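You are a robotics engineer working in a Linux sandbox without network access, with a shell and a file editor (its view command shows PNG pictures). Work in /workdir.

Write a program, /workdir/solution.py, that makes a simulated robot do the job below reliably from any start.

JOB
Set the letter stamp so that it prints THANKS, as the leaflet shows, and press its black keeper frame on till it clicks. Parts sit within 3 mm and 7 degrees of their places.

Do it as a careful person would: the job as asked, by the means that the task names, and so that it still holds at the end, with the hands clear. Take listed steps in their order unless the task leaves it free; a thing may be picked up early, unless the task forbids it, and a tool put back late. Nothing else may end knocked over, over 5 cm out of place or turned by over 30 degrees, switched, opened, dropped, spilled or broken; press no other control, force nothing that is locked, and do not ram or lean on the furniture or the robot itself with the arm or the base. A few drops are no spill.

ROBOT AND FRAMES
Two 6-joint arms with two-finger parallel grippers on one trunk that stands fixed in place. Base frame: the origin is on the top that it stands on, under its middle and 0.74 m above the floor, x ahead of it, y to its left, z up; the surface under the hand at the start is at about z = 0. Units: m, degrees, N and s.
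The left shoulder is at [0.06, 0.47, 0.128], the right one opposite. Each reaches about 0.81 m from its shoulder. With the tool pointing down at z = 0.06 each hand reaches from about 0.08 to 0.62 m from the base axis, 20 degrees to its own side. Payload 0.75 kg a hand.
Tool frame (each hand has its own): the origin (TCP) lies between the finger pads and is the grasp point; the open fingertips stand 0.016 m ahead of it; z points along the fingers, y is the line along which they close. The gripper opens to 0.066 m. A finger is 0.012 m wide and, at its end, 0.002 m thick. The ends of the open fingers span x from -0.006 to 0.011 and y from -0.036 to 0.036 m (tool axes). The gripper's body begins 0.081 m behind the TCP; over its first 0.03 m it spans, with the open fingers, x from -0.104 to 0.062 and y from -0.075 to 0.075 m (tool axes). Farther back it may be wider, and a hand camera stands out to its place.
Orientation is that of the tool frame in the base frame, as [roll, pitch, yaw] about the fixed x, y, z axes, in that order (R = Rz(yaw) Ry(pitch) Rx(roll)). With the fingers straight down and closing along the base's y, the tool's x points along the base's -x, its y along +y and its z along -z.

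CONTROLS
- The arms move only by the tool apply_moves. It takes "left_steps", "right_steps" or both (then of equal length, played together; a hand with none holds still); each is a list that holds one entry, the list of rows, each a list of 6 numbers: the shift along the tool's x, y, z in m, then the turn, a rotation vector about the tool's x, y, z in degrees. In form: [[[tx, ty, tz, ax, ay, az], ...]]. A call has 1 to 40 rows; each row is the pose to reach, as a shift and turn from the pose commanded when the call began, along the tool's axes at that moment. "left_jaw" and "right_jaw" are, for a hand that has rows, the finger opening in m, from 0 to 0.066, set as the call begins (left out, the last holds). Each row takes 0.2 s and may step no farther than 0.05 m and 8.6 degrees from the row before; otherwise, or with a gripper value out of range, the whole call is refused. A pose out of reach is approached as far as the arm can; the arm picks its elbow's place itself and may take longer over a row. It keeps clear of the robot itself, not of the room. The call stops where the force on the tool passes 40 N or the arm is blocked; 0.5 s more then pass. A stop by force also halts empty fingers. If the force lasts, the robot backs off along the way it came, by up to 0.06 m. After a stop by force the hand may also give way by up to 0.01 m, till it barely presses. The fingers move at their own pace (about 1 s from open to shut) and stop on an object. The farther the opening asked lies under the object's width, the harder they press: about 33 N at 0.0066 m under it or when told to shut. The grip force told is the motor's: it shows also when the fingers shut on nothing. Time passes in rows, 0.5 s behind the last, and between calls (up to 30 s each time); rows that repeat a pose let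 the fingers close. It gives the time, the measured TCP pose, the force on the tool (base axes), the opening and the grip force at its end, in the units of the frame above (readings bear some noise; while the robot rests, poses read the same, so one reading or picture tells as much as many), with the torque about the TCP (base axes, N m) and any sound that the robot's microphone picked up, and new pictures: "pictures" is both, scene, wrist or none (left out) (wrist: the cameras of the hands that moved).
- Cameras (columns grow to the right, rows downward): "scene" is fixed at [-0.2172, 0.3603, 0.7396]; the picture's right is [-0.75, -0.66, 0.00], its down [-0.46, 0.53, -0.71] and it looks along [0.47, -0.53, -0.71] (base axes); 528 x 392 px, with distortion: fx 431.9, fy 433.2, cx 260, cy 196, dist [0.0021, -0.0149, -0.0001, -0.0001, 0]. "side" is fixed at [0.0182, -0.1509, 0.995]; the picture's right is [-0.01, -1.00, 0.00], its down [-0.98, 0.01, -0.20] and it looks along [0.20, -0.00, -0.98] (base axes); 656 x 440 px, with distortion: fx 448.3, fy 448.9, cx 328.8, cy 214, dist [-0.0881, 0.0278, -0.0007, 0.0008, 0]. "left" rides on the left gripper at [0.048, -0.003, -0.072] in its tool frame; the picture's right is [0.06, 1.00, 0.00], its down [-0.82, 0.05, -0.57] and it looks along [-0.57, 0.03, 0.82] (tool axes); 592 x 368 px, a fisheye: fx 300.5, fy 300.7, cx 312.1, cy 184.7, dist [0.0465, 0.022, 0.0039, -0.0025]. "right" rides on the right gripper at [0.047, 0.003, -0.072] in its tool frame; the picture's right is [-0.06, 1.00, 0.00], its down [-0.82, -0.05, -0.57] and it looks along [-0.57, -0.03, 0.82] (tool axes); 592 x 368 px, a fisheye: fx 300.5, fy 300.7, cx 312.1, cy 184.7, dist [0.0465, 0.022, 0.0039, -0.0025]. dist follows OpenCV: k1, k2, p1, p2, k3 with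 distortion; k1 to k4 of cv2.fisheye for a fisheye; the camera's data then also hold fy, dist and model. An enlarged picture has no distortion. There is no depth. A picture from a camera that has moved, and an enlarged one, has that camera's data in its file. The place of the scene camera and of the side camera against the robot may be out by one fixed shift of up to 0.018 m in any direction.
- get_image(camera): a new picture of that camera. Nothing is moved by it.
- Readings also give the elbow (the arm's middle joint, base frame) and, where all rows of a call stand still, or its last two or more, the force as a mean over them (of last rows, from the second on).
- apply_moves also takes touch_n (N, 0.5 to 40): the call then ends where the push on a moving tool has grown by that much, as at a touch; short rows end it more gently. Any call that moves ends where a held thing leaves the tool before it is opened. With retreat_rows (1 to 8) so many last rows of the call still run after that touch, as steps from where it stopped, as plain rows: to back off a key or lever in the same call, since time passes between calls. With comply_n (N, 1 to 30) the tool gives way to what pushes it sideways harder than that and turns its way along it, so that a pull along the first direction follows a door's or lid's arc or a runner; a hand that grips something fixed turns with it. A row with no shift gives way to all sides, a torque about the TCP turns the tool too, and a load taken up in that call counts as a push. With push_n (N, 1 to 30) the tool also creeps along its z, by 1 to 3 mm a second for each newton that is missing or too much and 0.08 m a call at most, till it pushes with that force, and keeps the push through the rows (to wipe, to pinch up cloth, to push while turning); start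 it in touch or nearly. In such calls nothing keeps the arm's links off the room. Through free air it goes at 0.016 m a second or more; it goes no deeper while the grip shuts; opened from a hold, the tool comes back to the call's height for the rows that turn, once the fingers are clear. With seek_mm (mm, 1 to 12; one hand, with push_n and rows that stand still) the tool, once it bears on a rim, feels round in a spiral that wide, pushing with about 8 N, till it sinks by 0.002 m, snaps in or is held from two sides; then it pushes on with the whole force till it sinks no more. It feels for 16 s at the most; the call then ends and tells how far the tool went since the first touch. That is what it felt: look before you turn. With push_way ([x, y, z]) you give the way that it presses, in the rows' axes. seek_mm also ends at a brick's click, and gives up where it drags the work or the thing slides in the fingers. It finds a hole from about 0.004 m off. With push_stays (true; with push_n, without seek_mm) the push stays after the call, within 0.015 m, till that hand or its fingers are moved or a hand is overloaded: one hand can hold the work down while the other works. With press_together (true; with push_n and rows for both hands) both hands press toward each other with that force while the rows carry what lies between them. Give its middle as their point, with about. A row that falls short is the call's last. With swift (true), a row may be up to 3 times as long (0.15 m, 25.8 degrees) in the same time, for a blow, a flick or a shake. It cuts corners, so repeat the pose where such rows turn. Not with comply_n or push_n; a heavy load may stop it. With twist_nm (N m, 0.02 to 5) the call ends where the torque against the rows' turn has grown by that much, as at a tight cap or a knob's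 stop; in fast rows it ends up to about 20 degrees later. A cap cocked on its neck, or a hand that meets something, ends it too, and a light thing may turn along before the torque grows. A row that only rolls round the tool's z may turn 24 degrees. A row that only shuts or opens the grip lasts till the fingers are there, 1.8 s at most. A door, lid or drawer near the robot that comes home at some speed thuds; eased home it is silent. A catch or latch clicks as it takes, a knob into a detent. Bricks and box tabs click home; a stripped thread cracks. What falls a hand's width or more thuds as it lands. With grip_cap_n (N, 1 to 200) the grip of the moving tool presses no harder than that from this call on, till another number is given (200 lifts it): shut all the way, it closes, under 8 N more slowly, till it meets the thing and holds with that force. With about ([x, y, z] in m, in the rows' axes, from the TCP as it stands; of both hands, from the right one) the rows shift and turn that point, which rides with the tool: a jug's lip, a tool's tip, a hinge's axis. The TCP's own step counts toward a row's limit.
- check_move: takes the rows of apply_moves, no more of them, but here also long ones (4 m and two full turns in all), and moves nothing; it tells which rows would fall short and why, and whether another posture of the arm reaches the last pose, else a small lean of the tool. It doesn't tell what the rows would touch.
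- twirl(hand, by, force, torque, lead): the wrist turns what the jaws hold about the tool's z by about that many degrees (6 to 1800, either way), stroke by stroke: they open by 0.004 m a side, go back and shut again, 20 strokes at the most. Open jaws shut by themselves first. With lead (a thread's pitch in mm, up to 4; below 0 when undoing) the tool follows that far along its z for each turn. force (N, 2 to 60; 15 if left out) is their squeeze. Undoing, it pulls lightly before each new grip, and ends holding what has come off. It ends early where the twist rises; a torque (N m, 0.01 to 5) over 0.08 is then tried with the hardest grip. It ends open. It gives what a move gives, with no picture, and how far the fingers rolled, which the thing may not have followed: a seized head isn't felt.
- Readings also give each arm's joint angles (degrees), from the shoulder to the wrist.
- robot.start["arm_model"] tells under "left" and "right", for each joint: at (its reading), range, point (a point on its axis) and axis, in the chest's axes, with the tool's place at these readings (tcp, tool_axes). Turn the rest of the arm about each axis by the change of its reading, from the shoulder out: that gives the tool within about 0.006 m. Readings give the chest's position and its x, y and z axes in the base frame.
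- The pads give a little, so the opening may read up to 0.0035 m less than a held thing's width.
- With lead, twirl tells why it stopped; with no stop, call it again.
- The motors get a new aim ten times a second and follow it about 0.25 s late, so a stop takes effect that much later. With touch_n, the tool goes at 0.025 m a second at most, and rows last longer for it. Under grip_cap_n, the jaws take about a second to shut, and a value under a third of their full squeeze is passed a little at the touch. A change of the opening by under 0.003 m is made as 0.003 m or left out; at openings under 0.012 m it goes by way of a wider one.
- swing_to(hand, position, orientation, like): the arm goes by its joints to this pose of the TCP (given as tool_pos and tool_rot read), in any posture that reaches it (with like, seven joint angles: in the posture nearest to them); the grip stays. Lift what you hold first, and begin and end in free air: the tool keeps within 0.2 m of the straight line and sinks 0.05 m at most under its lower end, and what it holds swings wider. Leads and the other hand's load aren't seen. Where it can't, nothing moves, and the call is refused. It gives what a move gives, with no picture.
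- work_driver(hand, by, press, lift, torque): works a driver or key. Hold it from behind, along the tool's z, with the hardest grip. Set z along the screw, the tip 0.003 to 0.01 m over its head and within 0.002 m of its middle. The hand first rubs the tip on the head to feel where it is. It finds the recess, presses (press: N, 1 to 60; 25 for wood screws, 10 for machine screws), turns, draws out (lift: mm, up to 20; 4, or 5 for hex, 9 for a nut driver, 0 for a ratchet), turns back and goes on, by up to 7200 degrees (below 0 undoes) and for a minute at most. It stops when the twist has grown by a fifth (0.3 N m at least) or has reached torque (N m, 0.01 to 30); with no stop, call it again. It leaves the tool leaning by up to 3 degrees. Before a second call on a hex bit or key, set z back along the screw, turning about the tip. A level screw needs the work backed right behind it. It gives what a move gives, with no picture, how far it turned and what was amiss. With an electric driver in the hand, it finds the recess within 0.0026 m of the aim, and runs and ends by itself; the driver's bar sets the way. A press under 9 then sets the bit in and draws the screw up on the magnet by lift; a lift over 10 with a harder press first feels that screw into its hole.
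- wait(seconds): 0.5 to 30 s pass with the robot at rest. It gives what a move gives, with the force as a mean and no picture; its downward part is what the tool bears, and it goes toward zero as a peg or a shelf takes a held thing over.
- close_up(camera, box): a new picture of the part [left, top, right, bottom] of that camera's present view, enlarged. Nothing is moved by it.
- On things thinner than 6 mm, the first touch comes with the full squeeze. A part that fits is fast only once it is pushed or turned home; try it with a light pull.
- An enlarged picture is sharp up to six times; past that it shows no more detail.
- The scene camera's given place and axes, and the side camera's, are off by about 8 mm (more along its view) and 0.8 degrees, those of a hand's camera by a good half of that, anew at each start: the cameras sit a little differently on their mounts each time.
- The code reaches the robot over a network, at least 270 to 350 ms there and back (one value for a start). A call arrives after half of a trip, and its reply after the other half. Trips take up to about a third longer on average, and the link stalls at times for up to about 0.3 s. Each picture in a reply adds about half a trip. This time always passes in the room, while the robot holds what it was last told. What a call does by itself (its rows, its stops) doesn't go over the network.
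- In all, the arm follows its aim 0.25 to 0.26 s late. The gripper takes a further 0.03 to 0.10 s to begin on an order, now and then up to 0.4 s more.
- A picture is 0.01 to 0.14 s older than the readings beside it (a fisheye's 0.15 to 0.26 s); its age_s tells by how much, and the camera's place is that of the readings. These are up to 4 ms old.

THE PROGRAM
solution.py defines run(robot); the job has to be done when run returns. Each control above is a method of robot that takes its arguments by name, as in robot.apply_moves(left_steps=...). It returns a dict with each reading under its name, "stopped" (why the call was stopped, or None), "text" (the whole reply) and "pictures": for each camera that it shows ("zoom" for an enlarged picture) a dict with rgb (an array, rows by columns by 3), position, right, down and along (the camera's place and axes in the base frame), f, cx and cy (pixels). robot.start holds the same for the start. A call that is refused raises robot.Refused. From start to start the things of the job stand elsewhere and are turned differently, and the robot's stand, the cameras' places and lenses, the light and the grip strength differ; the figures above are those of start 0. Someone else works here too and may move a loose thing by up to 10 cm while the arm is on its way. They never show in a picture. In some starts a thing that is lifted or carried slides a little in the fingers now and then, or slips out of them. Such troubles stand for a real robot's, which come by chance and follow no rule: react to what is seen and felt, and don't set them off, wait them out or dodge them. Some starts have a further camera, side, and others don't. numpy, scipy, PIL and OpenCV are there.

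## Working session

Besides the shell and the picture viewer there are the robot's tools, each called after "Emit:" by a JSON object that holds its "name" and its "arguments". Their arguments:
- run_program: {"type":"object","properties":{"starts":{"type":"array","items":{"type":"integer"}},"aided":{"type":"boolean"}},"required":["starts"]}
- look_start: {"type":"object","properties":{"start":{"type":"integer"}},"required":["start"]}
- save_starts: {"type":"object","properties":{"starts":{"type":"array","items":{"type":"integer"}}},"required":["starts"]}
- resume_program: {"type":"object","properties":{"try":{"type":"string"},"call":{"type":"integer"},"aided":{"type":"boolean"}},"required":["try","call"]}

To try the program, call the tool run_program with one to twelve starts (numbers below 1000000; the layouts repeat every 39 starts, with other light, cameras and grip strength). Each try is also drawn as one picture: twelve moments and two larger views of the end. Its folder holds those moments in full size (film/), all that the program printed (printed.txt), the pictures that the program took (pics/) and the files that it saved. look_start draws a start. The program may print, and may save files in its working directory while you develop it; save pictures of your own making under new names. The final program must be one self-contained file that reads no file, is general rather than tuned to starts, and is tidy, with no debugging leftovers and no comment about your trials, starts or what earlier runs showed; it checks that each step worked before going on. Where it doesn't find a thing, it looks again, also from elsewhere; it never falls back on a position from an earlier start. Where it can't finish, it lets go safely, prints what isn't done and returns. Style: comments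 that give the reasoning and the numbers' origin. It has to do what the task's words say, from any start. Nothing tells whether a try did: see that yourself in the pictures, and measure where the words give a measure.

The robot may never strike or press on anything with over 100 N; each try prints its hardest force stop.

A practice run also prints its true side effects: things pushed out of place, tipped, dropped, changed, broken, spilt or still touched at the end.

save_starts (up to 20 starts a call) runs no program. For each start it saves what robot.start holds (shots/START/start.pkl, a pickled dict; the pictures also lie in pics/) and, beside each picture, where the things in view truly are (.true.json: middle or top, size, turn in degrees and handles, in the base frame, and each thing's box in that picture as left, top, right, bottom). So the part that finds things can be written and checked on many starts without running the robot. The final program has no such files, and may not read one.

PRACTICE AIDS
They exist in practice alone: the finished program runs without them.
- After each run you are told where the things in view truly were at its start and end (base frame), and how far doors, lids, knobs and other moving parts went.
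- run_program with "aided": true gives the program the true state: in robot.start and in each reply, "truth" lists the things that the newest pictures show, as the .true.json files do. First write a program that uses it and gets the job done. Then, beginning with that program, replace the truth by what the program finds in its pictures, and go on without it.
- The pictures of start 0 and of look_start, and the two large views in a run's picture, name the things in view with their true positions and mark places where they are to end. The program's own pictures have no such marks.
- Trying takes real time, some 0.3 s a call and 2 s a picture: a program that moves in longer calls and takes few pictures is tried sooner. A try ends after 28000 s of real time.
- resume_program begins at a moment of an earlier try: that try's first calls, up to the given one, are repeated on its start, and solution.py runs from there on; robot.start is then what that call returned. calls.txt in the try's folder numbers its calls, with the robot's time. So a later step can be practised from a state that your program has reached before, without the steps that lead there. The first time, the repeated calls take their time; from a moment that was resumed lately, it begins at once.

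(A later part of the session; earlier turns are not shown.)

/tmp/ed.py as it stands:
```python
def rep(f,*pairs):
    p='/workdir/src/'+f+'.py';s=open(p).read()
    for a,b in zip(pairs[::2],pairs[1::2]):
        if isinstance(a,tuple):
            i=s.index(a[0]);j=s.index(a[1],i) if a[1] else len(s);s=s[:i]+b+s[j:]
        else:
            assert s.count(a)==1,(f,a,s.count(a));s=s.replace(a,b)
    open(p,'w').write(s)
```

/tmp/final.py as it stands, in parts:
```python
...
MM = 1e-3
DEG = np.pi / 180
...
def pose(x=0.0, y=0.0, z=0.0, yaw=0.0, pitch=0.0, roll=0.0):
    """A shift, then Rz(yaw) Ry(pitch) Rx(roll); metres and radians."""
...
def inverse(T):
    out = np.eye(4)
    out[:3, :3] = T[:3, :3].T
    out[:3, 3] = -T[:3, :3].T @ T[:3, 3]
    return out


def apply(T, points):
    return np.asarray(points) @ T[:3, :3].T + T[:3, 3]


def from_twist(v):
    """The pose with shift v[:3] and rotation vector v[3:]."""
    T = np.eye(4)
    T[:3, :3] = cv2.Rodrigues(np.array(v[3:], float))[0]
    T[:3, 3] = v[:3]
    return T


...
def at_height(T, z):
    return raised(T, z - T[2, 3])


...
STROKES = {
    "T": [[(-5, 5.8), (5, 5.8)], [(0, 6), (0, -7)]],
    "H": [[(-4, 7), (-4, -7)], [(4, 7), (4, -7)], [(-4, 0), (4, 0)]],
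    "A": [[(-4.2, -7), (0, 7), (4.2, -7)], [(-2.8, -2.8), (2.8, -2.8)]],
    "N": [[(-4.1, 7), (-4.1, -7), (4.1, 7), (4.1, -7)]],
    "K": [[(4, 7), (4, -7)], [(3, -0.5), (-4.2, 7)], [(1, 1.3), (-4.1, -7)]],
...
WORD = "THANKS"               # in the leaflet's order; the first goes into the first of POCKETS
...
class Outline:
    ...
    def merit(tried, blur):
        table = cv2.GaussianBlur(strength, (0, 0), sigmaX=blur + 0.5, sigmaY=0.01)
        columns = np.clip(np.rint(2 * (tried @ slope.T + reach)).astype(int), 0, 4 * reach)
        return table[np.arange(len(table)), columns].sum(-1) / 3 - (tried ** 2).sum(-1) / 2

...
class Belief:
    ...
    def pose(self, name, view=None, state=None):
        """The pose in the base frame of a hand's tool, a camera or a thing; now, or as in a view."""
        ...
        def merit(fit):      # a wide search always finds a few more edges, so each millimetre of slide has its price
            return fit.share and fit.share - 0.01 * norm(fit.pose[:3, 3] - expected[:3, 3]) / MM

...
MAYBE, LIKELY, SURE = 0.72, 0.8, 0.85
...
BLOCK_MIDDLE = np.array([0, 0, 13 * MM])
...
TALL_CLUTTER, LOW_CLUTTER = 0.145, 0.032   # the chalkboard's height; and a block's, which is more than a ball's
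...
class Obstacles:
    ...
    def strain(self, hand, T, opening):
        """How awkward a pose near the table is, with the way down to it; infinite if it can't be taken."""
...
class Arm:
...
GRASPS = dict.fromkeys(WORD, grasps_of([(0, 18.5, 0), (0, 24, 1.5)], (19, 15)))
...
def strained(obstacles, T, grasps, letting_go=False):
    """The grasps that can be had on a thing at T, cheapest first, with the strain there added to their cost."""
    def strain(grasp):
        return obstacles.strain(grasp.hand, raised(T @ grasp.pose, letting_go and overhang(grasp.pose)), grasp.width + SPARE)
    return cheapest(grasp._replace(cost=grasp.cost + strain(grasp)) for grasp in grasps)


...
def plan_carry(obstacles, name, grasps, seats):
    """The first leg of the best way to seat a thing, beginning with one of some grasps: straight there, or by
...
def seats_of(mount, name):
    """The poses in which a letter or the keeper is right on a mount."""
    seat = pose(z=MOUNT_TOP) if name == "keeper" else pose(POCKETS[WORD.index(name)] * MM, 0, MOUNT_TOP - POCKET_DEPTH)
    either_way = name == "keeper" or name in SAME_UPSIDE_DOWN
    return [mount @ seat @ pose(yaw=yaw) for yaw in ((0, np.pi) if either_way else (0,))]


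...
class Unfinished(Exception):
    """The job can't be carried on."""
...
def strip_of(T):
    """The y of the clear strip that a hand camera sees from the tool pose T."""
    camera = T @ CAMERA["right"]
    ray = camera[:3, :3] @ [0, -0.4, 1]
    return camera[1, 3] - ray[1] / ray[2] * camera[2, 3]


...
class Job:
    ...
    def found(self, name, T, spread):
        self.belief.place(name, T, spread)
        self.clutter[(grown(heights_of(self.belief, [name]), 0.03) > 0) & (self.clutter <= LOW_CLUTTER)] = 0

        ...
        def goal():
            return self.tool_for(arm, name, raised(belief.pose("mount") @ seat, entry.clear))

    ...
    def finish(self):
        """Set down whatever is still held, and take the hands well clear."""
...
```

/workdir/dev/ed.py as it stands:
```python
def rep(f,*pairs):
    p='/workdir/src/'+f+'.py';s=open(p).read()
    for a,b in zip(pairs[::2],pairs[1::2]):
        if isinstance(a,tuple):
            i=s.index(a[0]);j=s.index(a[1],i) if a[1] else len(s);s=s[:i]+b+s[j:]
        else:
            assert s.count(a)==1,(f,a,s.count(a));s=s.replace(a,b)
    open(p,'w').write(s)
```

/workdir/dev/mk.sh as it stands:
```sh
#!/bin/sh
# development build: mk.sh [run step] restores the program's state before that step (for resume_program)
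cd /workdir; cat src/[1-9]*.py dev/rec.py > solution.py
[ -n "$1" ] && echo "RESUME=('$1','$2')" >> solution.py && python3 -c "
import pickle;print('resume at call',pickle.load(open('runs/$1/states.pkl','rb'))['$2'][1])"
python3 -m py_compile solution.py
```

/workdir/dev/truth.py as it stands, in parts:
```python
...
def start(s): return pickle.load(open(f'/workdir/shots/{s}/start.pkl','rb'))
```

```bash
cd /workdir; python3 - <<'EOF'
import sys; sys.path.insert(0,'/workdir/dev')
from ed import rep
rep('70_job','''    job.finish()
''','''    finally:
        job.finish()
''')
EOF
python3 dev/final.py; python3 -m py_compile solution.py; awk 'length>130{print FILENAME": "FNR": "length": "$0}' solution.py | cut -c1-200; grep -n -i "start [0-9]\|trial\|earlier\|debug\|open(\|pickle\|truth" solution.py; tail -n 45 solution.py; rm -rf dev/src_039; cp -r src dev/src_039
```

```text
unused: ['_', 'run']
1870 lines; longest 144 ; over 130: 13
solution.py: 206: 131:     cv2.polylines(image, [np.rint(np.array(s) * 10 + 125).astype(np.int32) for s in STROKES[letter]], False, 1, round(stroke * 10))
solution.py: 624: 131:         if merit(wide) > merit(fit) + (0.1 if name == "keeper" else 0.02):      # the keeper's windows fill with the letters' edges
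solution.py: 813: 139: COLOURS = {"T": (0, 12, 0.3), "H": (20.5, 7.5, 0.42), "A": (51, 11, 0.35), "N": (120, 38, 0.25), "K": (222, 14, 0.44), "S": (267, 20, 0.3)}
solution.py: 872: 132:         eye, ray = apply(inverse(T), eyes).astype(np.float32).T[..., None], (rays @ T[:3, :3].astype(np.float32)).transpose(2, 0, 1)
solution.py: 885: 144:         best = [max([T] + [T @ inverse(centred) @ from_twist(twist) @ centred for twist in draws.standard_normal((60, 6)) * sizes], key=overlap)
solution.py: 1008: 138:                 corners = [at_height(start, max(z, start[2, 3]))] + [at_height(T, z) for T in via] + [at_height(goal, max(z, goal[2, 3]))]
solution.py: 1139: 132:                 self.robot.swing_to(hand=self.hand, position=self.aim[:3, 3].tolist(), like=self.reply[self.hand + "_joint angles"],
solution.py: 1246: 132:     return [grasp for grasp in strained(obstacles, T, grasps) if obstacles.strain(grasp.hand, T @ grasp.pose, grasp.width) < np.inf]
solution.py: 1334: 135:           "right": [(0.29, -0.35, 15), (0.23, -0.27, 15), (0.32, -0.19, 15), (0.21, -0.13, 10), (0.32, -0.09, -2), (0.22, -0.05, -12)]}
solution.py: 1427: 135:                 if likeness < (SURE if taken else MAYBE if letter == wanted and clutter <= LOW_CLUTTER else SURE if known else LIKELY):
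solution.py: 1481: 136:             for hand, T in sorted(places, key=lambda p: (p[0] != ("left" if was[1] > 0.05 else "right"), abs(strip_of(p[1]) - was[1]))):
solution.py: 1763: 135:             return sum(min(20, plan_carry(obstacles, name, grasps, seats_of(mount, name)).cost) for name, obstacles, grasps in letters)
solution.py: 1764: 135:         letters = [(name, self.obstacles(name), strained(self.obstacles(name), self.belief.pose(name), GRASPS[name])) for name in WORD]
        while self.to_do:
            try:
                if why:
                    self.recover(why)
                self.do(self.to_do[0])
                self.to_do.pop(0)
                why, setbacks = None, 0
            except Setback as setback:
                print(f"{self.to_do[0]}: {setback}")
                why, setbacks = setback, setbacks + setback.weight
                if setbacks > MOST_SETBACKS:
                    raise Unfinished(f"{self.to_do[0]} went wrong too often")

    def abandon(self, arm, name):
        """Lower a held thing where it is, till it touches or is down, and let go."""
        belief = self.belief
        bottom = apply(belief.pose(name), np.vstack(SHAPES[name].corners))[:, 2].min()
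        with suppress(Setback):
            arm.rise(-bottom, step=0.004, touch_n=15)      # the joints' friction alone may read up to that
        belief.place(name, belief.pose(name), spread_of(4, 4, 10, 10))
        with suppress(Setback):
            arm.grip(arm.grasp.width + SPARE)
            arm.rise(0.05)

    def finish(self):
        """Set down whatever is still held, and take the hands well clear."""
        for arm in self.arms.values():
            for name in arm.held:
                with suppress(Setback, Unfinished):
                    self.put_away(arm, name)
            for name in arm.held:
                self.abandon(arm, name)
            with suppress(Setback):
                self.travel(arm, PARKING[arm.hand])


def run(robot):
    job = Job(robot)
    try:
        job.work()
        print("The stamp is set and its keeper has clicked.")
    except Unfinished as why:
        print(f"Stopped, as {why}. Not done: {', '.join(job.to_do)}.")
    finally:
        job.finish()
```

```bash
cd /workdir; cat > /tmp/e2.py <<'EOF'
import sys; sys.path.insert(0,'/workdir/dev')
from ed import rep
rep('20_shapes','''    cv2.polylines(image, [np.rint(np.array(s) * 10 + 125).astype(np.int32) for s in STROKES[letter]], False, 1, round(stroke * 10))
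''','''    lines = [np.rint(np.array(corners) * 10 + 125).astype(np.int32) for corners in STROKES[letter]]
    cv2.polylines(image, lines, False, 1, round(stroke * 10))
''')
rep('40_belief','''        if merit(wide) > merit(fit) + (0.1 if name == "keeper" else 0.02):      # the keeper's windows fill with the letters' edges
''','''        lead = 0.1 if name == "keeper" else 0.02      # the keeper's windows fill with the letters' edges
        if merit(wide) > merit(fit) + lead:
''')
rep('55_fallen',''' "A": (51, 11, 0.35), "N"''',''' "A": (51, 11, 0.35),
           "N"''',
'''        eye, ray = apply(inverse(T), eyes).astype(np.float32).T[..., None], (rays @ T[:3, :3].astype(np.float32)).transpose(2, 0, 1)
''','''        eye = apply(inverse(T), eyes).astype(np.float32).T[..., None]
        ray = (rays @ T[:3, :3].astype(np.float32)).transpose(2, 0, 1)
''',
('''    draws, centred = ''','''    return max(((T, overlap'''),
'''    def improved(T, size):
        twists = draws.standard_normal((60, 6)) * size * np.repeat([2 * MM, 9 * DEG], 3)
        return max([T] + [T @ inverse(centred) @ from_twist(twist) @ centred for twist in twists], key=overlap)

    draws, centred = np.random.default_rng(0), pose(*-BLOCK_MIDDLE)
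    best = [pose(*middle) @ from_twist([0, 0, 0, *turn]) @ centred for turn in Rotation.random(1500, draws).as_rotvec()]
    for keep, size in ((24, 1), (16, 0.7), (8, 0.5), (4, 0.3), (2, 0.15)):
        best = [improved(T, size) for T in sorted(best, key=overlap)[-keep:]]
''')
rep('60_room','''                corners = [at_height(start, max(z, start[2, 3]))] + [at_height(T, z) for T in via] + [at_height(goal, max(z, goal[2, 3]))]
''','''                corners = [at_height(T, max(z, T[2, 3])) for T in (start, *via, goal)]
''')
rep('65_arm','''                self.robot.swing_to(hand=self.hand, position=self.aim[:3, 3].tolist(), like=self.reply[self.hand + "_joint angles"],
                                    orientation=Rotation.from_matrix(self.aim[:3, :3]).as_euler("xyz", degrees=True).tolist())
''','''                angles = Rotation.from_matrix(self.aim[:3, :3]).as_euler("xyz", degrees=True)
                self.robot.swing_to(hand=self.hand, position=self.aim[:3, 3].tolist(), orientation=angles.tolist(),
                                    like=self.reply[self.hand + "_joint angles"])
''','''        if not self.aim_known:
''','''        if not self.aim_known:      # a swing is the one move that takes an absolute pose
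''')
rep('68_plan','''    return [grasp for grasp in strained(obstacles, T, grasps) if obstacles.strain(grasp.hand, T @ grasp.pose, grasp.width) < np.inf]
''','''    return [g for g in strained(obstacles, T, grasps) if obstacles.strain(g.hand, T @ g.pose, g.width) < np.inf]
''','''"""The same, less those in which the fingers would also close on something else, as on the mount under the keeper."""''',
'''"""Those grasps in which the fingers close on nothing else, such as the mount under the keeper."""''')
rep('70_job','''(0.21, -0.13, 10), (0.32, -0.09, -2)''','''(0.21, -0.13, 10),
                    (0.32, -0.09, -2)''',
'''                if likeness < (SURE if taken else MAYBE if letter == wanted and clutter <= LOW_CLUTTER else SURE if known else LIKELY):
''','''                sought = letter == wanted and clutter <= LOW_CLUTTER
                if likeness < (SURE if taken else MAYBE if sought else SURE if known else LIKELY):
''',
'''        was = belief.pose(name)[:3, 3] if name in belief.things else np.zeros(3)
''','''        y = belief.pose(name)[1, 3] if name in belief.things else 0.0
        nearer = "left" if y > 0.05 else "right"
''','''(p[0] != ("left" if was[1] > 0.05 else "right"), abs(strip_of(p[1]) - was[1]))''','''(p[0] != nearer, abs(strip_of(p[1]) - y))''',
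('''        def cost(mount):''','''        self.found("mount", min([mount'''),
'''        mount, letters = self.belief.pose("mount"), []
        for name in WORD:
            obstacles = self.obstacles(name)
            letters.append((obstacles, name, strained(obstacles, self.belief.pose(name), GRASPS[name])))

        def cost(T):      # capped, since a closer look may yet open a way
            return sum(min(20, plan_carry(obstacles, name, grasps, seats_of(T, name)).cost) for obstacles, name, grasps in letters)

''')
EOF
python3 /tmp/e2.py; python3 dev/final.py /tmp/f.py; awk 'length>130{print FNR": "length": "$0}' /tmp/f.py
sh dev/mk.sh; cat >> solution.py <<'EOF'
def _lu(J,arm,name,seat):
    raise Unfinished('test')
def _pa(J,arm,name):
    raise Unfinished('test')
Job.line_up=_lu;Job.put_away=_pa
EOF
```

```text
unused: ['_', 'run']
1884 lines; longest 131 ; over 130: 1
1778: 131:             return sum(min(20, plan_carry(obstacles, name, grasps, seats_of(T, name)).cost) for obstacles, name, grasps in letters)
```

Emit:
{"name": "run_program", "arguments": {"starts": [159]}}

```text
start 159: the program ran to its end; ended at 110 s after 40 calls; force stops 0; side effects: none; picture: runs/040_start159/film.png
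truly, at the start (base frame, m): maple stamp mount middle [0.212, -0.251, 0.016], turned -56.0 degrees; red letter block middle [0.181, 0.141, 0.015], turned -105.0 degrees; orange letter block middle [0.293, -0.001, 0.015], turned 153.0 degrees; yellow letter block middle [0.44, 0.011, 0.015], turned -142.0 degrees; green letter block middle [0.435, -0.08, 0.015], turned 94.0 degrees; blue letter block middle [0.359, -0.348, 0.015], turned -24.0 degrees; purple letter block middle [0.216, 0.069, 0.015], turned -105.0 degrees; black keeper frame middle [0.36, -0.06, 0.015], turned -90.0 degrees; pink letter block middle [0.303, 0.14, 0.015], turned -90.0 degrees; teal letter block middle [0.303, -0.2, 0.015], turned -90.0 degrees; leaflet middle [0.582, -0.063, 0.133], turned -92.0 degrees; white ball finial middle [0.245, 0.322, 0.011], turned -90.0 degrees; treats chalkboard middle [0.375, 0.37, 0.072], turned -90.0 degrees; white ball finial middle [0.245, 0.38, 0.011], turned -90.0 degrees
truly, at the end (base frame, m): maple stamp mount middle [0.212, -0.251, 0.016], turned -56.0 degrees; red letter block middle [0.181, 0.14, 0.015], turned -105.0 degrees; orange letter block middle [0.293, -0.001, 0.015], turned 153.0 degrees; yellow letter block middle [0.44, 0.011, 0.015], turned -142.0 degrees; green letter block middle [0.435, -0.08, 0.015], turned 94.0 degrees; blue letter block middle [0.359, -0.348, 0.015], turned -24.0 degrees; purple letter block middle [0.216, 0.069, 0.015], turned -105.0 degrees; black keeper frame middle [0.36, -0.06, 0.015], turned -90.0 degrees; treats chalkboard middle [0.375, 0.37, 0.072], turned -90.0 degrees; white ball finial middle [0.245, 0.38, 0.011], turned -90.0 degrees; white ball finial middle [0.245, 0.322, 0.011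], turned -90.0 degrees; terrazzo sign foot middle [0.28, 0.54, 0.016], turned -90.0 degrees; teal letter block middle [0.303, -0.2, 0.015], turned -90.0 degrees; pink letter block middle [0.303, 0.14, 0.015], turned -90.0 degrees; grooved post middle [0.317, 0.725, 0.08], turned 0.0 degrees; grooved post middle [0.253, 0.725, 0.08], turned 0.0 degrees
28 T right 2.3 
35 Stopped, as test. Not done: T, H, A, N, K, S, keeper, click.
```

```bash
cd /workdir; python3 - <<'EOF'
import sys; sys.path.insert(0,'/workdir/dev')
from ed import rep
rep('70_job','sum(min(20, plan_carry(obstacles, name, grasps, seats_of(T, name)).cost) for obstacles, name, grasps in letters)','sum(min(20, plan_carry(room, name, grasps, seats_of(T, name)).cost) for room, name, grasps in letters)')
EOF
python3 dev/final.py; python3 -m py_compile solution.py; md5sum solution.py; cp solution.py dev/final_041.py
```

```text
unused: ['_', 'run']
1884 lines; longest 128 ; over 130: 0
d36baeb805398ded80e1e90b2d34737a  solution.py
```

Emit:
{"name": "run_program", "arguments": {"starts": [1003,2017,3058,4111,5206,6333,7420,8547,9661,10784,11905,12999]}}

```text
start 1003: the program ran to its end; ended at 486 s after 202 calls; force stops 0; side effects: none; picture: runs/041_start1003/film.png
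truly, at the start (base frame, m): maple stamp mount middle [0.221, -0.036, 0.016], turned 49.0 degrees; red letter block middle [0.321, 0.063, 0.015], turned -65.0 degrees; orange letter block middle [0.43, -0.138, 0.015], turned -139.0 degrees; yellow letter block middle [0.346, 0.113, 0.015], turned 169.0 degrees; green letter block middle [0.347, -0.203, 0.015], turned -153.0 degrees; blue letter block middle [0.417, 0.045, 0.015], turned -7.0 degrees; purple letter block middle [0.171, -0.162, 0.015], turned -79.0 degrees; black keeper frame middle [0.36, -0.06, 0.015], turned -90.0 degrees; treats chalkboard middle [0.375, 0.37, 0.072], turned -90.0 degrees; terrazzo sign foot middle [0.28, 0.54, 0.016], turned -90.0 degrees; white ball finial middle [0.245, 0.38, 0.011], turned -90.0 degrees; leaflet middle [0.594, 0.63, 0.133], turned -90.0 degrees; grooved post middle [0.317, 0.725, 0.08], turned 0.0 degrees; white ball finial middle [0.245, 0.322, 0.011], turned -90.0 degrees; grooved post middle [0.253, 0.725, 0.08], turned 0.0 degrees; teal letter block middle [0.303, -0.2, 0.015], turned -90.0 degrees
truly, at the end (base frame, m): maple stamp mount middle [0.221, -0.037, 0.016], turned 48.0 degrees; red letter block middle [0.184, -0.078, 0.031], turned -132.0 degrees; orange letter block middle [0.199, -0.062, 0.031], turned -132.0 degrees; yellow letter block middle [0.213, -0.045, 0.031], turned -132.0 degrees; green letter block middle [0.228, -0.029, 0.031], turned -132.0 degrees; blue letter block middle [0.243, -0.013, 0.031], turned -132.0 degrees; purple letter block middle [0.257, 0.004, 0.031], turned -132.0 degrees; black keeper frame middle [0.221, -0.037, 0.028], turned 48.0 degrees; treats chalkboard middle [0.375, 0.37, 0.072], turned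 -90.0 degrees; white ball finial middle [0.245, 0.38, 0.011], turned -90.0 degrees; white ball finial middle [0.245, 0.322, 0.011], turned -90.0 degrees; terrazzo sign foot middle [0.28, 0.54, 0.016], turned -90.0 degrees; teal letter block middle [0.303, -0.2, 0.015], turned -90.0 degrees; pink letter block middle [0.303, 0.14, 0.015], turned -90.0 degrees; grooved post middle [0.317, 0.725, 0.08], turned 0.0 degrees; grooved post middle [0.253, 0.725, 0.08], turned 0.0 degrees
The stamp is set and its keeper has clicked.

start 2017: the program ran to its end; ended at 497 s after 201 calls; force stops 0; side effects: none; picture: runs/041_start2017/film.png
truly, at the start (base frame, m): maple stamp mount middle [0.221, -0.036, 0.016], turned 49.0 degrees; red letter block middle [0.321, 0.063, 0.015], turned -65.0 degrees; orange letter block middle [0.43, -0.138, 0.015], turned -139.0 degrees; yellow letter block middle [0.346, 0.113, 0.015], turned 169.0 degrees; green letter block middle [0.347, -0.203, 0.015], turned -153.0 degrees; blue letter block middle [0.417, 0.045, 0.015], turned -7.0 degrees; purple letter block middle [0.171, -0.162, 0.015], turned -79.0 degrees; black keeper frame middle [0.36, -0.06, 0.015], turned -90.0 degrees; pink letter block middle [0.303, 0.14, 0.015], turned -90.0 degrees; teal letter block middle [0.303, -0.2, 0.015], turned -90.0 degrees; leaflet middle [0.601, -0.096, 0.133], turned -84.0 degrees; white ball finial middle [0.245, 0.322, 0.011], turned -90.0 degrees; treats chalkboard middle [0.375, 0.37, 0.072], turned -90.0 degrees; white ball finial middle [0.245, 0.38, 0.011], turned -90.0 degrees
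truly, at the end (base frame, m): maple stamp mount middle [0.22, -0.035, 0.016], turned 48.0 degrees; red letter block middle [0.184, -0.076, 0.031], turned -132.0 degrees; orange letter block middle [0.198, -0.06, 0.031], turned 48.0 degrees; yellow letter block middle [0.213, -0.043, 0.031], turned -132.0 degrees; green letter block middle [0.227, -0.027, 0.031], turned -131.0 degrees; blue letter block middle [0.242, -0.01, 0.031], turned -131.0 degrees; purple letter block middle [0.257, 0.006, 0.031], turned 49.0 degrees; black keeper frame middle [0.22, -0.035, 0.028], turned 49.0 degrees; treats chalkboard middle [0.375, 0.37, 0.072], turned -90.0 degrees; white ball finial middle [0.245, 0.38, 0.011], turned -90.0 degrees; white ball finial middle [0.245, 0.322, 0.011], turned -90.0 degrees; terrazzo sign foot middle [0.28, 0.54, 0.016], turned -90.0 degrees; teal letter block middle [0.303, -0.2, 0.015], turned -90.0 degrees; pink letter block middle [0.303, 0.14, 0.015], turned -90.0 degrees; grooved post middle [0.317, 0.725, 0.08], turned 0.0 degrees; grooved post middle [0.253, 0.725, 0.08], turned 0.0 degrees
The stamp is set and its keeper has clicked.

start 3058: the program ran to its end; ended at 493 s after 203 calls; force stops 0; side effects: none; picture: runs/041_start3058/film.png
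truly, at the start (base frame, m): maple stamp mount middle [0.145, 0.053, 0.016], turned -7.0 degrees; red letter block middle [0.255, 0.147, 0.015], turned -14.0 degrees; orange letter block middle [0.348, -0.343, 0.015], turned 114.0 degrees; yellow letter block middle [0.3, 0.062, 0.015], turned -14.0 degrees; green letter block middle [0.345, -0.229, 0.015], turned -123.0 degrees; blue letter block middle [0.26, -0.221, 0.015], turned -119.0 degrees; purple letter block middle [0.281, -0.044, 0.015], turned -150.0 degrees; black keeper frame middle [0.36, -0.06, 0.015], turned -90.0 degrees; pink letter block middle [0.303, 0.14, 0.015], turned -90.0 degrees; leaflet middle [0.571, -0.142, 0.133], turned -89.0 degrees; teal letter block middle [0.303, -0.2, 0.015], turned -90.0 degrees; treats chalkboard middle [0.375, 0.37, 0.072], turned -90.0 degrees; white ball finial middle [0.245, 0.322, 0.011], turned -90.0 degrees; white ball finial middle [0.245, 0.38, 0.011], turned -90.0 degrees
truly, at the end (base frame, m): maple stamp mount middle [0.145, 0.052, 0.016], turned -7.0 degrees; red letter block middle [0.09, 0.059, 0.031], turned 172.0 degrees; orange letter block middle [0.112, 0.056, 0.031], turned -7.0 degrees; yellow letter block middle [0.134, 0.053, 0.031], turned 173.0 degrees; green letter block middle [0.155, 0.051, 0.031], turned 173.0 degrees; blue letter block middle [0.177, 0.048, 0.031], turned 173.0 degrees; purple letter block middle [0.199, 0.045, 0.031], turned 173.0 degrees; black keeper frame middle [0.145, 0.052, 0.028], turned -7.0 degrees; treats chalkboard middle [0.375, 0.37, 0.072], turned -90.0 degrees; white ball finial middle [0.245, 0.38, 0.011], turned -90.0 degrees; white ball finial middle [0.245, 0.322, 0.011], turned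 -90.0 degrees; terrazzo sign foot middle [0.28, 0.54, 0.016], turned -90.0 degrees; teal letter block middle [0.303, -0.2, 0.015], turned -90.0 degrees; pink letter block middle [0.303, 0.14, 0.015], turned -90.0 degrees; leaflet middle [0.571, -0.142, 0.133], turned -89.0 degrees; grooved post middle [0.317, 0.725, 0.08], turned 0.0 degrees
A: the fingers closed to 0 mm on A
A: A is not where it was
The stamp is set and its keeper has clicked.

start 4111: the program ran to its end; ended at 609 s after 254 calls; force stops 0; side effects: none; picture: runs/041_start4111/film.png
truly, at the start (base frame, m): maple stamp mount middle [0.145, 0.053, 0.016], turned -7.0 degrees; red letter block middle [0.255, 0.147, 0.015], turned -14.0 degrees; orange letter block middle [0.348, -0.343, 0.015], turned 114.0 degrees; yellow letter block middle [0.3, 0.062, 0.015], turned -14.0 degrees; green letter block middle [0.345, -0.229, 0.015], turned -123.0 degrees; blue letter block middle [0.26, -0.221, 0.015], turned -119.0 degrees; purple letter block middle [0.281, -0.044, 0.015], turned -150.0 degrees; black keeper frame middle [0.36, -0.06, 0.015], turned -90.0 degrees; pink letter block middle [0.303, 0.14, 0.015], turned -90.0 degrees; teal letter block middle [0.303, -0.2, 0.015], turned -90.0 degrees; leaflet middle [0.571, -0.142, 0.133], turned -89.0 degrees; white ball finial middle [0.245, 0.322, 0.011], turned -90.0 degrees; treats chalkboard middle [0.375, 0.37, 0.072], turned -90.0 degrees; white ball finial middle [0.245, 0.38, 0.011], turned -90.0 degrees
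truly, at the end (base frame, m): maple stamp mount middle [0.145, 0.05, 0.016], turned -7.0 degrees; red letter block middle [0.09, 0.057, 0.031], turned 173.0 degrees; orange letter block middle [0.112, 0.054, 0.031], turned -8.0 degrees; yellow letter block middle [0.134, 0.051, 0.031], turned 173.0 degrees; green letter block middle [0.156, 0.049, 0.031], turned 173.0 degrees; blue letter block middle [0.177, 0.046, 0.031], turned 173.0 degrees; purple letter block middle [0.199, 0.043, 0.031], turned 173.0 degrees; black keeper frame middle [0.145, 0.05, 0.028], turned -7.0 degrees; treats chalkboard middle [0.375, 0.37, 0.072], turned -90.0 degrees; white ball finial middle [0.245, 0.38, 0.011], turned -90.0 degrees; white ball finial middle [0.245, 0.322, 0.011], turned -90.0 degrees; terrazzo sign foot middle [0.28, 0.54, 0.016], turned -90.0 degrees; teal letter block middle [0.303, -0.2, 0.015], turned -90.0 degrees; pink letter block middle [0.303, 0.14, 0.015], turned -90.0 degrees; leaflet middle [0.571, -0.142, 0.133], turned -89.0 degrees; grooved post middle [0.317, 0.725, 0.08], turned 0.0 degrees
keeper: keeper did not go in
The stamp is set and its keeper has clicked.

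start 5206: the program ran to its end; ended at 556 s after 224 calls; force stops 0; side effects: none; picture: runs/041_start5206/film.png
truly, at the start (base frame, m): maple stamp mount middle [0.155, -0.116, 0.016], turned -140.0 degrees; red letter block middle [0.42, 0.079, 0.015], turned -10.0 degrees; orange letter block middle [0.125, -0.226, 0.015], turned 17.0 degrees; yellow letter block middle [0.294, -0.12, 0.015], turned -118.0 degrees; green letter block middle [0.18, -0.263, 0.015], turned 80.0 degrees; blue letter block middle [0.287, -0.4, 0.015], turned -31.0 degrees; purple letter block middle [0.297, -0.068, 0.015], turned 99.0 degrees; black keeper frame middle [0.36, -0.11, 0.015], turned -90.0 degrees; pink letter block middle [0.303, 0.09, 0.015], turned -90.0 degrees; teal letter block middle [0.303, -0.25, 0.015], turned -90.0 degrees; leaflet middle [0.6, -0.112, 0.133], turned -93.0 degrees; white ball finial middle [0.245, 0.272, 0.011], turned -90.0 degrees; treats chalkboard middle [0.375, 0.32, 0.072], turned -90.0 degrees; white ball finial middle [0.245, 0.33, 0.011], turned -90.0 degrees
truly, at the end (base frame, m): maple stamp mount middle [0.154, -0.117, 0.016], turned -141.0 degrees; red letter block middle [0.197, -0.083, 0.031], turned 39.0 degrees; orange letter block middle [0.18, -0.097, 0.031], turned -141.0 degrees; yellow letter block middle [0.163, -0.11, 0.031], turned 39.0 degrees; green letter block middle [0.146, -0.124, 0.031], turned -141.0 degrees; blue letter block middle [0.129, -0.138, 0.031], turned 39.0 degrees; purple letter block middle [0.112, -0.152, 0.031], turned -141.0 degrees; black keeper frame middle [0.154, -0.117, 0.028], turned -141.0 degrees; treats chalkboard middle [0.375, 0.32,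 0.072], turned -90.0 degrees; white ball finial middle [0.245, 0.33, 0.011], turned -90.0 degrees; terrazzo sign foot middle [0.28, 0.49, 0.016], turned -90.0 degrees; white ball finial middle [0.245, 0.272, 0.011], turned -90.0 degrees; teal letter block middle [0.303, -0.25, 0.015], turned -90.0 degrees; grooved post middle [0.317, 0.675, 0.08], turned 0.0 degrees; grooved post middle [0.253, 0.675, 0.08], turned 0.0 degrees; pink letter block middle [0.303, 0.09, 0.015], turned -90.0 degrees
The stamp is set and its keeper has clicked.

start 6333: the program ran to its end; ended at 539 s after 210 calls; force stops 0; side effects: none; picture: runs/041_start6333/film.png
truly, at the start (base frame, m): maple stamp mount middle [0.281, -0.032, 0.016], turned -95.0 degrees; red letter block middle [0.148, 0.03, 0.015], turned 112.0 degrees; orange letter block middle [0.165, -0.124, 0.015], turned 1.0 degrees; yellow letter block middle [0.163, -0.174, 0.015], turned 21.0 degrees; green letter block middle [0.036, -0.199, 0.015], turned 130.0 degrees; blue letter block middle [0.197, -0.229, 0.015], turned -126.0 degrees; purple letter block middle [0.341, 0.241, 0.015], turned 71.0 degrees; black keeper frame middle [0.36, -0.06, 0.015], turned -90.0 degrees; leaflet middle [0.524, -0.115, 0.133], turned -87.0 degrees; pink letter block middle [0.303, 0.14, 0.015], turned -90.0 degrees; teal letter block middle [0.303, -0.2, 0.015], turned -90.0 degrees; treats chalkboard middle [0.375, 0.37, 0.072], turned -90.0 degrees; white ball finial middle [0.245, 0.322, 0.011], turned -90.0 degrees; white ball finial middle [0.245, 0.38, 0.011], turned -90.0 degrees
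truly, at the end (base frame, m): maple stamp mount middle [0.28, -0.033, 0.016], turned -95.0 degrees; red letter block middle [0.286, 0.022, 0.031], turned 85.0 degrees; orange letter block middle [0.284, 0.0, 0.031], turned 85.0 degrees; yellow letter block middle [0.282, -0.021, 0.031], turned 85.0 degrees; green letter block middle [0.279, -0.043, 0.031], turned -95.0 degrees; blue letter block middle [0.277, -0.065, 0.031], turned 85.0 degrees; purple letter block middle [0.275, -0.088, 0.031], turned -95.0 degrees; black keeper frame middle [0.28, -0.033, 0.028], turned -95.0 degrees; treats chalkboard middle [0.375, 0.37, 0.072], turned -90.0 degrees; white ball finial middle [0.245, 0.38, 0.011], turned -90.0 degrees; white ball finial middle [0.245, 0.322, 0.011], turned -90.0 degrees; terrazzo sign foot middle [0.28, 0.54, 0.016], turned -90.0 degrees; teal letter block middle [0.303, -0.2, 0.015], turned -90.0 degrees; pink letter block middle [0.303, 0.14, 0.015], turned -90.0 degrees; leaflet middle [0.524, -0.115, 0.133], turned -87.0 degrees; grooved post middle [0.317, 0.725, 0.08], turned 0.0 degrees
The stamp is set and its keeper has clicked.

start 7420: the program ran to its end; ended at 490 s after 212 calls; force stops 0; side effects: none; picture: runs/041_start7420/film.png
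truly, at the start (base frame, m): maple stamp mount middle [0.178, 0.038, 0.016], turned 40.0 degrees; red letter block middle [0.193, -0.21, 0.015], turned 178.0 degrees; orange letter block middle [0.312, -0.111, 0.015], turned -167.0 degrees; yellow letter block middle [0.211, -0.102, 0.015], turned -42.0 degrees; green letter block middle [0.31, -0.353, 0.015], turned 28.0 degrees; blue letter block middle [0.048, -0.169, 0.015], turned 176.0 degrees; purple letter block middle [0.362, -0.259, 0.015], turned 1.0 degrees; black keeper frame middle [0.36, -0.06, 0.015], turned -90.0 degrees; treats chalkboard middle [0.375, 0.37, 0.072], turned -90.0 degrees; terrazzo sign foot middle [0.28, 0.54, 0.016], turned -90.0 degrees; white ball finial middle [0.245, 0.38, 0.011], turned -90.0 degrees; leaflet middle [0.594, 0.63, 0.133], turned -90.0 degrees; teal letter block middle [0.303, -0.2, 0.015], turned -90.0 degrees; grooved post middle [0.317, 0.725, 0.08], turned 0.0 degrees; white ball finial middle [0.245, 0.322, 0.011], turned -90.0 degrees; grooved post middle [0.253, 0.725, 0.08], turned 0.0 degrees
truly, at the end (base frame, m): maple stamp mount middle [0.178, 0.039, 0.016], turned 40.0 degrees; red letter block middle [0.136, 0.004, 0.031], turned -140.0 degrees; orange letter block middle [0.153, 0.018, 0.031], turned -140.0 degrees; yellow letter block middle [0.17, 0.032, 0.031], turned -140.0 degrees; green letter block middle [0.187, 0.046, 0.031], turned 40.0 degrees; blue letter block middle [0.204, 0.06, 0.031], turned -140.0 degrees; purple letter block middle [0.221, 0.074, 0.031], turned 40.0 degrees; black keeper frame middle [0.178, 0.039, 0.028], turned 40.0 degrees; treats chalkboard middle [0.375, 0.37, 0.072], turned -90.0 degrees;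 white ball finial middle [0.245, 0.38, 0.011], turned -90.0 degrees; white ball finial middle [0.245, 0.322, 0.011], turned -90.0 degrees; terrazzo sign foot middle [0.28, 0.54, 0.016], turned -90.0 degrees; teal letter block middle [0.303, -0.2, 0.015], turned -90.0 degrees; pink letter block middle [0.303, 0.14, 0.015], turned -90.0 degrees; grooved post middle [0.317, 0.725, 0.08], turned 0.0 degrees; grooved post middle [0.253, 0.725, 0.08], turned 0.0 degrees
The stamp is set and its keeper has clicked.

start 8547: the program ran to its end; ended at 496 s after 203 calls; force stops 0; side effects: none; picture: runs/041_start8547/film.png
truly, at the start (base frame, m): maple stamp mount middle [0.151, -0.054, 0.016], turned -70.0 degrees; red letter block middle [0.282, -0.262, 0.015], turned -112.0 degrees; orange letter block middle [0.22, -0.339, 0.015], turned -10.0 degrees; yellow letter block middle [0.274, -0.144, 0.015], turned 35.0 degrees; green letter block middle [0.233, -0.071, 0.015], turned 62.0 degrees; blue letter block middle [0.21, -0.231, 0.015], turned 6.0 degrees; purple letter block middle [0.235, -0.005, 0.015], turned -85.0 degrees; black keeper frame middle [0.36, -0.06, 0.015], turned -90.0 degrees; treats chalkboard middle [0.375, 0.37, 0.072], turned -90.0 degrees; terrazzo sign foot middle [0.28, 0.54, 0.016], turned -90.0 degrees; white ball finial middle [0.245, 0.38, 0.011], turned -90.0 degrees; leaflet middle [0.594, 0.63, 0.133], turned -90.0 degrees; white ball finial middle [0.245, 0.322, 0.011], turned -90.0 degrees; grooved post middle [0.317, 0.725, 0.08], turned 0.0 degrees; grooved post middle [0.253, 0.725, 0.08], turned 0.0 degrees; teal letter block middle [0.303, -0.2, 0.015], turned -90.0 degrees
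truly, at the end (base frame, m): maple stamp mount middle [0.151, -0.054, 0.016], turned -70.0 degrees; red letter block middle [0.132, -0.003, 0.031], turned 110.0 degrees; orange letter block middle [0.139, -0.023, 0.031], turned -70.0 degrees; yellow letter block middle [0.146, -0.044, 0.031], turned 110.0 degrees; green letter block middle [0.154, -0.064, 0.031], turned -70.0 degrees; blue letter block middle [0.161, -0.085, 0.031], turned 110.0 degrees; purple letter block middle [0.169, -0.106, 0.031], turned 110.0 degrees; black keeper frame middle [0.151, -0.054, 0.028], turned -70.0 degrees; treats chalkboard middle [0.375, 0.37, 0.072], turned -90.0 degrees; white ball finial middle [0.245, 0.38, 0.011], turned -90.0 degrees; white ball finial middle [0.245, 0.322, 0.011], turned -90.0 degrees; terrazzo sign foot middle [0.28, 0.54, 0.016], turned -90.0 degrees; teal letter block middle [0.303, -0.2, 0.015], turned -90.0 degrees; pink letter block middle [0.303, 0.14, 0.015], turned -90.0 degrees; leaflet middle [0.553, -0.137, 0.133], turned -73.0 degrees; grooved post middle [0.317, 0.725, 0.08], turned 0.0 degrees
The stamp is set and its keeper has clicked.

start 9661: the program ran to its end; ended at 523 s after 216 calls; force stops 0; side effects: none; picture: runs/041_start9661/film.png
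truly, at the start (base frame, m): maple stamp mount middle [0.221, -0.036, 0.016], turned 49.0 degrees; red letter block middle [0.321, 0.063, 0.015], turned -65.0 degrees; orange letter block middle [0.43, -0.138, 0.015], turned -139.0 degrees; yellow letter block middle [0.346, 0.113, 0.015], turned 169.0 degrees; green letter block middle [0.347, -0.203, 0.015], turned -153.0 degrees; blue letter block middle [0.417, 0.045, 0.015], turned -7.0 degrees; purple letter block middle [0.171, -0.162, 0.015], turned -79.0 degrees; black keeper frame middle [0.36, -0.06, 0.015], turned -90.0 degrees; pink letter block middle [0.303, 0.14, 0.015], turned -90.0 degrees; leaflet middle [0.601, -0.096, 0.133], turned -84.0 degrees; teal letter block middle [0.303, -0.2, 0.015], turned -90.0 degrees; treats chalkboard middle [0.375, 0.37, 0.072], turned -90.0 degrees; white ball finial middle [0.245, 0.322, 0.011], turned -90.0 degrees; white ball finial middle [0.245, 0.38, 0.011], turned -90.0 degrees
truly, at the end (base frame, m): maple stamp mount middle [0.222, -0.036, 0.016], turned 48.0 degrees; red letter block middle [0.185, -0.077, 0.031], turned -132.0 degrees; orange letter block middle [0.2, -0.061, 0.031], turned -132.0 degrees; yellow letter block middle [0.214, -0.044, 0.031], turned -132.0 degrees; green letter block middle [0.229, -0.028, 0.031], turned -132.0 degrees; blue letter block middle [0.244, -0.012, 0.031], turned -132.0 degrees; purple letter block middle [0.259, 0.005, 0.031], turned -132.0 degrees; black keeper frame middle [0.222, -0.036, 0.028], turned 48.0 degrees; treats chalkboard middle [0.375, 0.37, 0.072], turned -90.0 degrees; white ball finial middle [0.245, 0.38, 0.011], turned -90.0 degrees; white ball finial middle [0.245, 0.322,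 0.011], turned -90.0 degrees; terrazzo sign foot middle [0.28, 0.54, 0.016], turned -90.0 degrees; teal letter block middle [0.303, -0.2, 0.015], turned -90.0 degrees; pink letter block middle [0.303, 0.14, 0.015], turned -90.0 degrees; grooved post middle [0.317, 0.725, 0.08], turned 0.0 degrees; grooved post middle [0.253, 0.725, 0.08], turned 0.0 degrees
T: the fingers closed to 0 mm on T
T: T is not where it was
The stamp is set and its keeper has clicked.

start 10784: the program ran to its end; ended at 477 s after 200 calls; force stops 0; side effects: none; picture: runs/041_start10784/film.png
truly, at the start (base frame, m): maple stamp mount middle [0.244, -0.022, 0.016], turned -97.0 degrees; red letter block middle [0.288, -0.14, 0.015], turned 62.0 degrees; orange letter block middle [0.2, -0.144, 0.015], turned -78.0 degrees; yellow letter block middle [0.157, 0.26, 0.015], turned -128.0 degrees; green letter block middle [0.262, -0.216, 0.015], turned 167.0 degrees; blue letter block middle [0.422, -0.201, 0.015], turned 36.0 degrees; purple letter block middle [0.376, -0.2, 0.015], turned 175.0 degrees; black keeper frame middle [0.36, -0.06, 0.015], turned -90.0 degrees; pink letter block middle [0.303, 0.14, 0.015], turned -90.0 degrees; teal letter block middle [0.303, -0.2, 0.015], turned -90.0 degrees; leaflet middle [0.565, -0.03, 0.133], turned -90.0 degrees; white ball finial middle [0.245, 0.322, 0.011], turned -90.0 degrees; treats chalkboard middle [0.375, 0.37, 0.072], turned -90.0 degrees; white ball finial middle [0.245, 0.38, 0.011], turned -90.0 degrees
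truly, at the end (base frame, m): maple stamp mount middle [0.244, -0.02, 0.016], turned -97.0 degrees; red letter block middle [0.251, 0.034, 0.031], turned 83.0 degrees; orange letter block middle [0.248, 0.013, 0.031], turned -97.0 degrees; yellow letter block middle [0.246, -0.009, 0.031], turned 83.0 degrees; green letter block middle [0.243, -0.031, 0.031], turned 83.0 degrees; blue letter block middle [0.24, -0.053, 0.031], turned 83.0 degrees; purple letter block middle [0.237, -0.074, 0.031], turned -97.0 degrees; black keeper frame middle [0.244, -0.02, 0.028], turned -97.0 degrees; treats chalkboard middle [0.375, 0.37, 0.072], turned -90.0 degrees; white ball finial middle [0.245, 0.38, 0.011], turned -90.0 degrees; white ball finial middle [0.245, 0.322, 0.011], turned -90.0 degrees; terrazzo sign foot middle [0.28, 0.54, 0.016], turned -90.0 degrees; teal letter block middle [0.303, -0.2, 0.015], turned -90.0 degrees; pink letter block middle [0.303, 0.14, 0.015], turned -90.0 degrees; grooved post middle [0.317, 0.725, 0.08], turned 0.0 degrees; grooved post middle [0.253, 0.725, 0.08], turned 0.0 degrees
The stamp is set and its keeper has clicked.

start 11905: the program ran to its end; ended at 498 s after 209 calls; force stops 0; side effects: none; picture: runs/041_start11905/film.png
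truly, at the start (base frame, m): maple stamp mount middle [0.178, 0.038, 0.016], turned 40.0 degrees; red letter block middle [0.193, -0.21, 0.015], turned 178.0 degrees; orange letter block middle [0.312, -0.111, 0.015], turned -167.0 degrees; yellow letter block middle [0.211, -0.102, 0.015], turned -42.0 degrees; green letter block middle [0.31, -0.353, 0.015], turned 28.0 degrees; blue letter block middle [0.048, -0.169, 0.015], turned 176.0 degrees; purple letter block middle [0.362, -0.259, 0.015], turned 1.0 degrees; black keeper frame middle [0.36, -0.06, 0.015], turned -90.0 degrees; treats chalkboard middle [0.375, 0.37, 0.072], turned -90.0 degrees; terrazzo sign foot middle [0.28, 0.54, 0.016], turned -90.0 degrees; white ball finial middle [0.245, 0.38, 0.011], turned -90.0 degrees; leaflet middle [0.594, 0.63, 0.133], turned -90.0 degrees; teal letter block middle [0.303, -0.2, 0.015], turned -90.0 degrees; grooved post middle [0.317, 0.725, 0.08], turned 0.0 degrees; white ball finial middle [0.245, 0.322, 0.011], turned -90.0 degrees; grooved post middle [0.253, 0.725, 0.08], turned 0.0 degrees
truly, at the end (base frame, m): maple stamp mount middle [0.177, 0.039, 0.016], turned 40.0 degrees; red letter block middle [0.135, 0.004, 0.031], turned -141.0 degrees; orange letter block middle [0.152, 0.018, 0.031], turned -140.0 degrees; yellow letter block middle [0.169, 0.032, 0.031], turned -140.0 degrees; green letter block middle [0.186, 0.046, 0.031], turned 40.0 degrees; blue letter block middle [0.202, 0.06, 0.031], turned -140.0 degrees; purple letter block middle [0.22, 0.074, 0.031], turned -140.0 degrees; black keeper frame middle [0.177, 0.039, 0.028], turned 40.0 degrees; treats chalkboard middle [0.375, 0.37, 0.072], turned -90.0 degrees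; white ball finial middle [0.245, 0.38, 0.011], turned -90.0 degrees; white ball finial middle [0.245, 0.322, 0.011], turned -90.0 degrees; terrazzo sign foot middle [0.28, 0.54, 0.016], turned -90.0 degrees; teal letter block middle [0.303, -0.2, 0.015], turned -90.0 degrees; pink letter block middle [0.303, 0.14, 0.015], turned -90.0 degrees; grooved post middle [0.317, 0.725, 0.08], turned 0.0 degrees; grooved post middle [0.253, 0.725, 0.08], turned 0.0 degrees
The stamp is set and its keeper has clicked.

start 12999: the program ran to its end; ended at 962 s after 362 calls; force stops 0; side effects: none; picture: runs/041_start12999/film.png
truly, at the start (base frame, m): maple stamp mount middle [0.205, 0.187, 0.016], turned -162.0 degrees; red letter block middle [0.153, -0.213, 0.015], turned 32.0 degrees; orange letter block middle [0.197, -0.207, 0.015], turned 23.0 degrees; yellow letter block middle [0.063, -0.14, 0.015], turned -150.0 degrees; green letter block middle [0.236, -0.16, 0.015], turned -7.0 degrees; blue letter block middle [0.375, -0.156, 0.015], turned -159.0 degrees; purple letter block middle [0.172, -0.155, 0.015], turned 129.0 degrees; black keeper frame middle [0.31, -0.11, 0.015], turned -90.0 degrees; pink letter block middle [0.253, 0.09, 0.015], turned -90.0 degrees; teal letter block middle [0.253, -0.25, 0.015], turned -90.0 degrees; leaflet middle [0.543, -0.016, 0.133], turned -83.0 degrees; treats chalkboard middle [0.325, 0.32, 0.072], turned -90.0 degrees; white ball finial middle [0.195, 0.272, 0.011], turned -90.0 degrees; white ball finial middle [0.195, 0.33, 0.011], turned -90.0 degrees
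truly, at the end (base frame, m): maple stamp mount middle [0.207, 0.188, 0.016], turned -162.0 degrees; red letter block middle [0.155, 0.172, 0.031], turned -162.0 degrees; orange letter block middle [0.176, 0.178, 0.031], turned 18.0 degrees; yellow letter block middle [0.197, 0.185, 0.031], turned -162.0 degrees; green letter block middle [0.218, 0.192, 0.031], turned 18.0 degrees; blue letter block middle [0.239, 0.199, 0.031], turned -162.0 degrees; purple letter block middle [0.26, 0.206, 0.031], turned -162.0 degrees; black keeper frame middle [0.207, 0.188, 0.028], turned 18.0 degrees; treats chalkboard middle [0.325, 0.32, 0.072], turned -90.0 degrees; white ball finial middle [0.195, 0.33, 0.011], turned -90.0 degrees; terrazzo sign foot middle [0.23, 0.49, 0.016], turned -90.0 degrees; teal letter block middle [0.253, -0.25, 0.015], turned -90.0 degrees; white ball finial middle [0.195, 0.272, 0.011], turned -90.0 degrees; grooved post middle [0.267, 0.675, 0.08], turned 0.0 degrees; grooved post middle [0.203, 0.675, 0.08], turned 0.0 degrees; leaflet middle [0.544, 0.58, 0.133], turned -90.0 degrees
keeper: keeper did not go in
keeper: keeper did not go in
keeper: keeper did not go in
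keeper: keeper did not go in
The stamp is set and its keeper has clicked.
```

```bash
cd /workdir; sh dev/mk.sh
```

```text
(no output)
```

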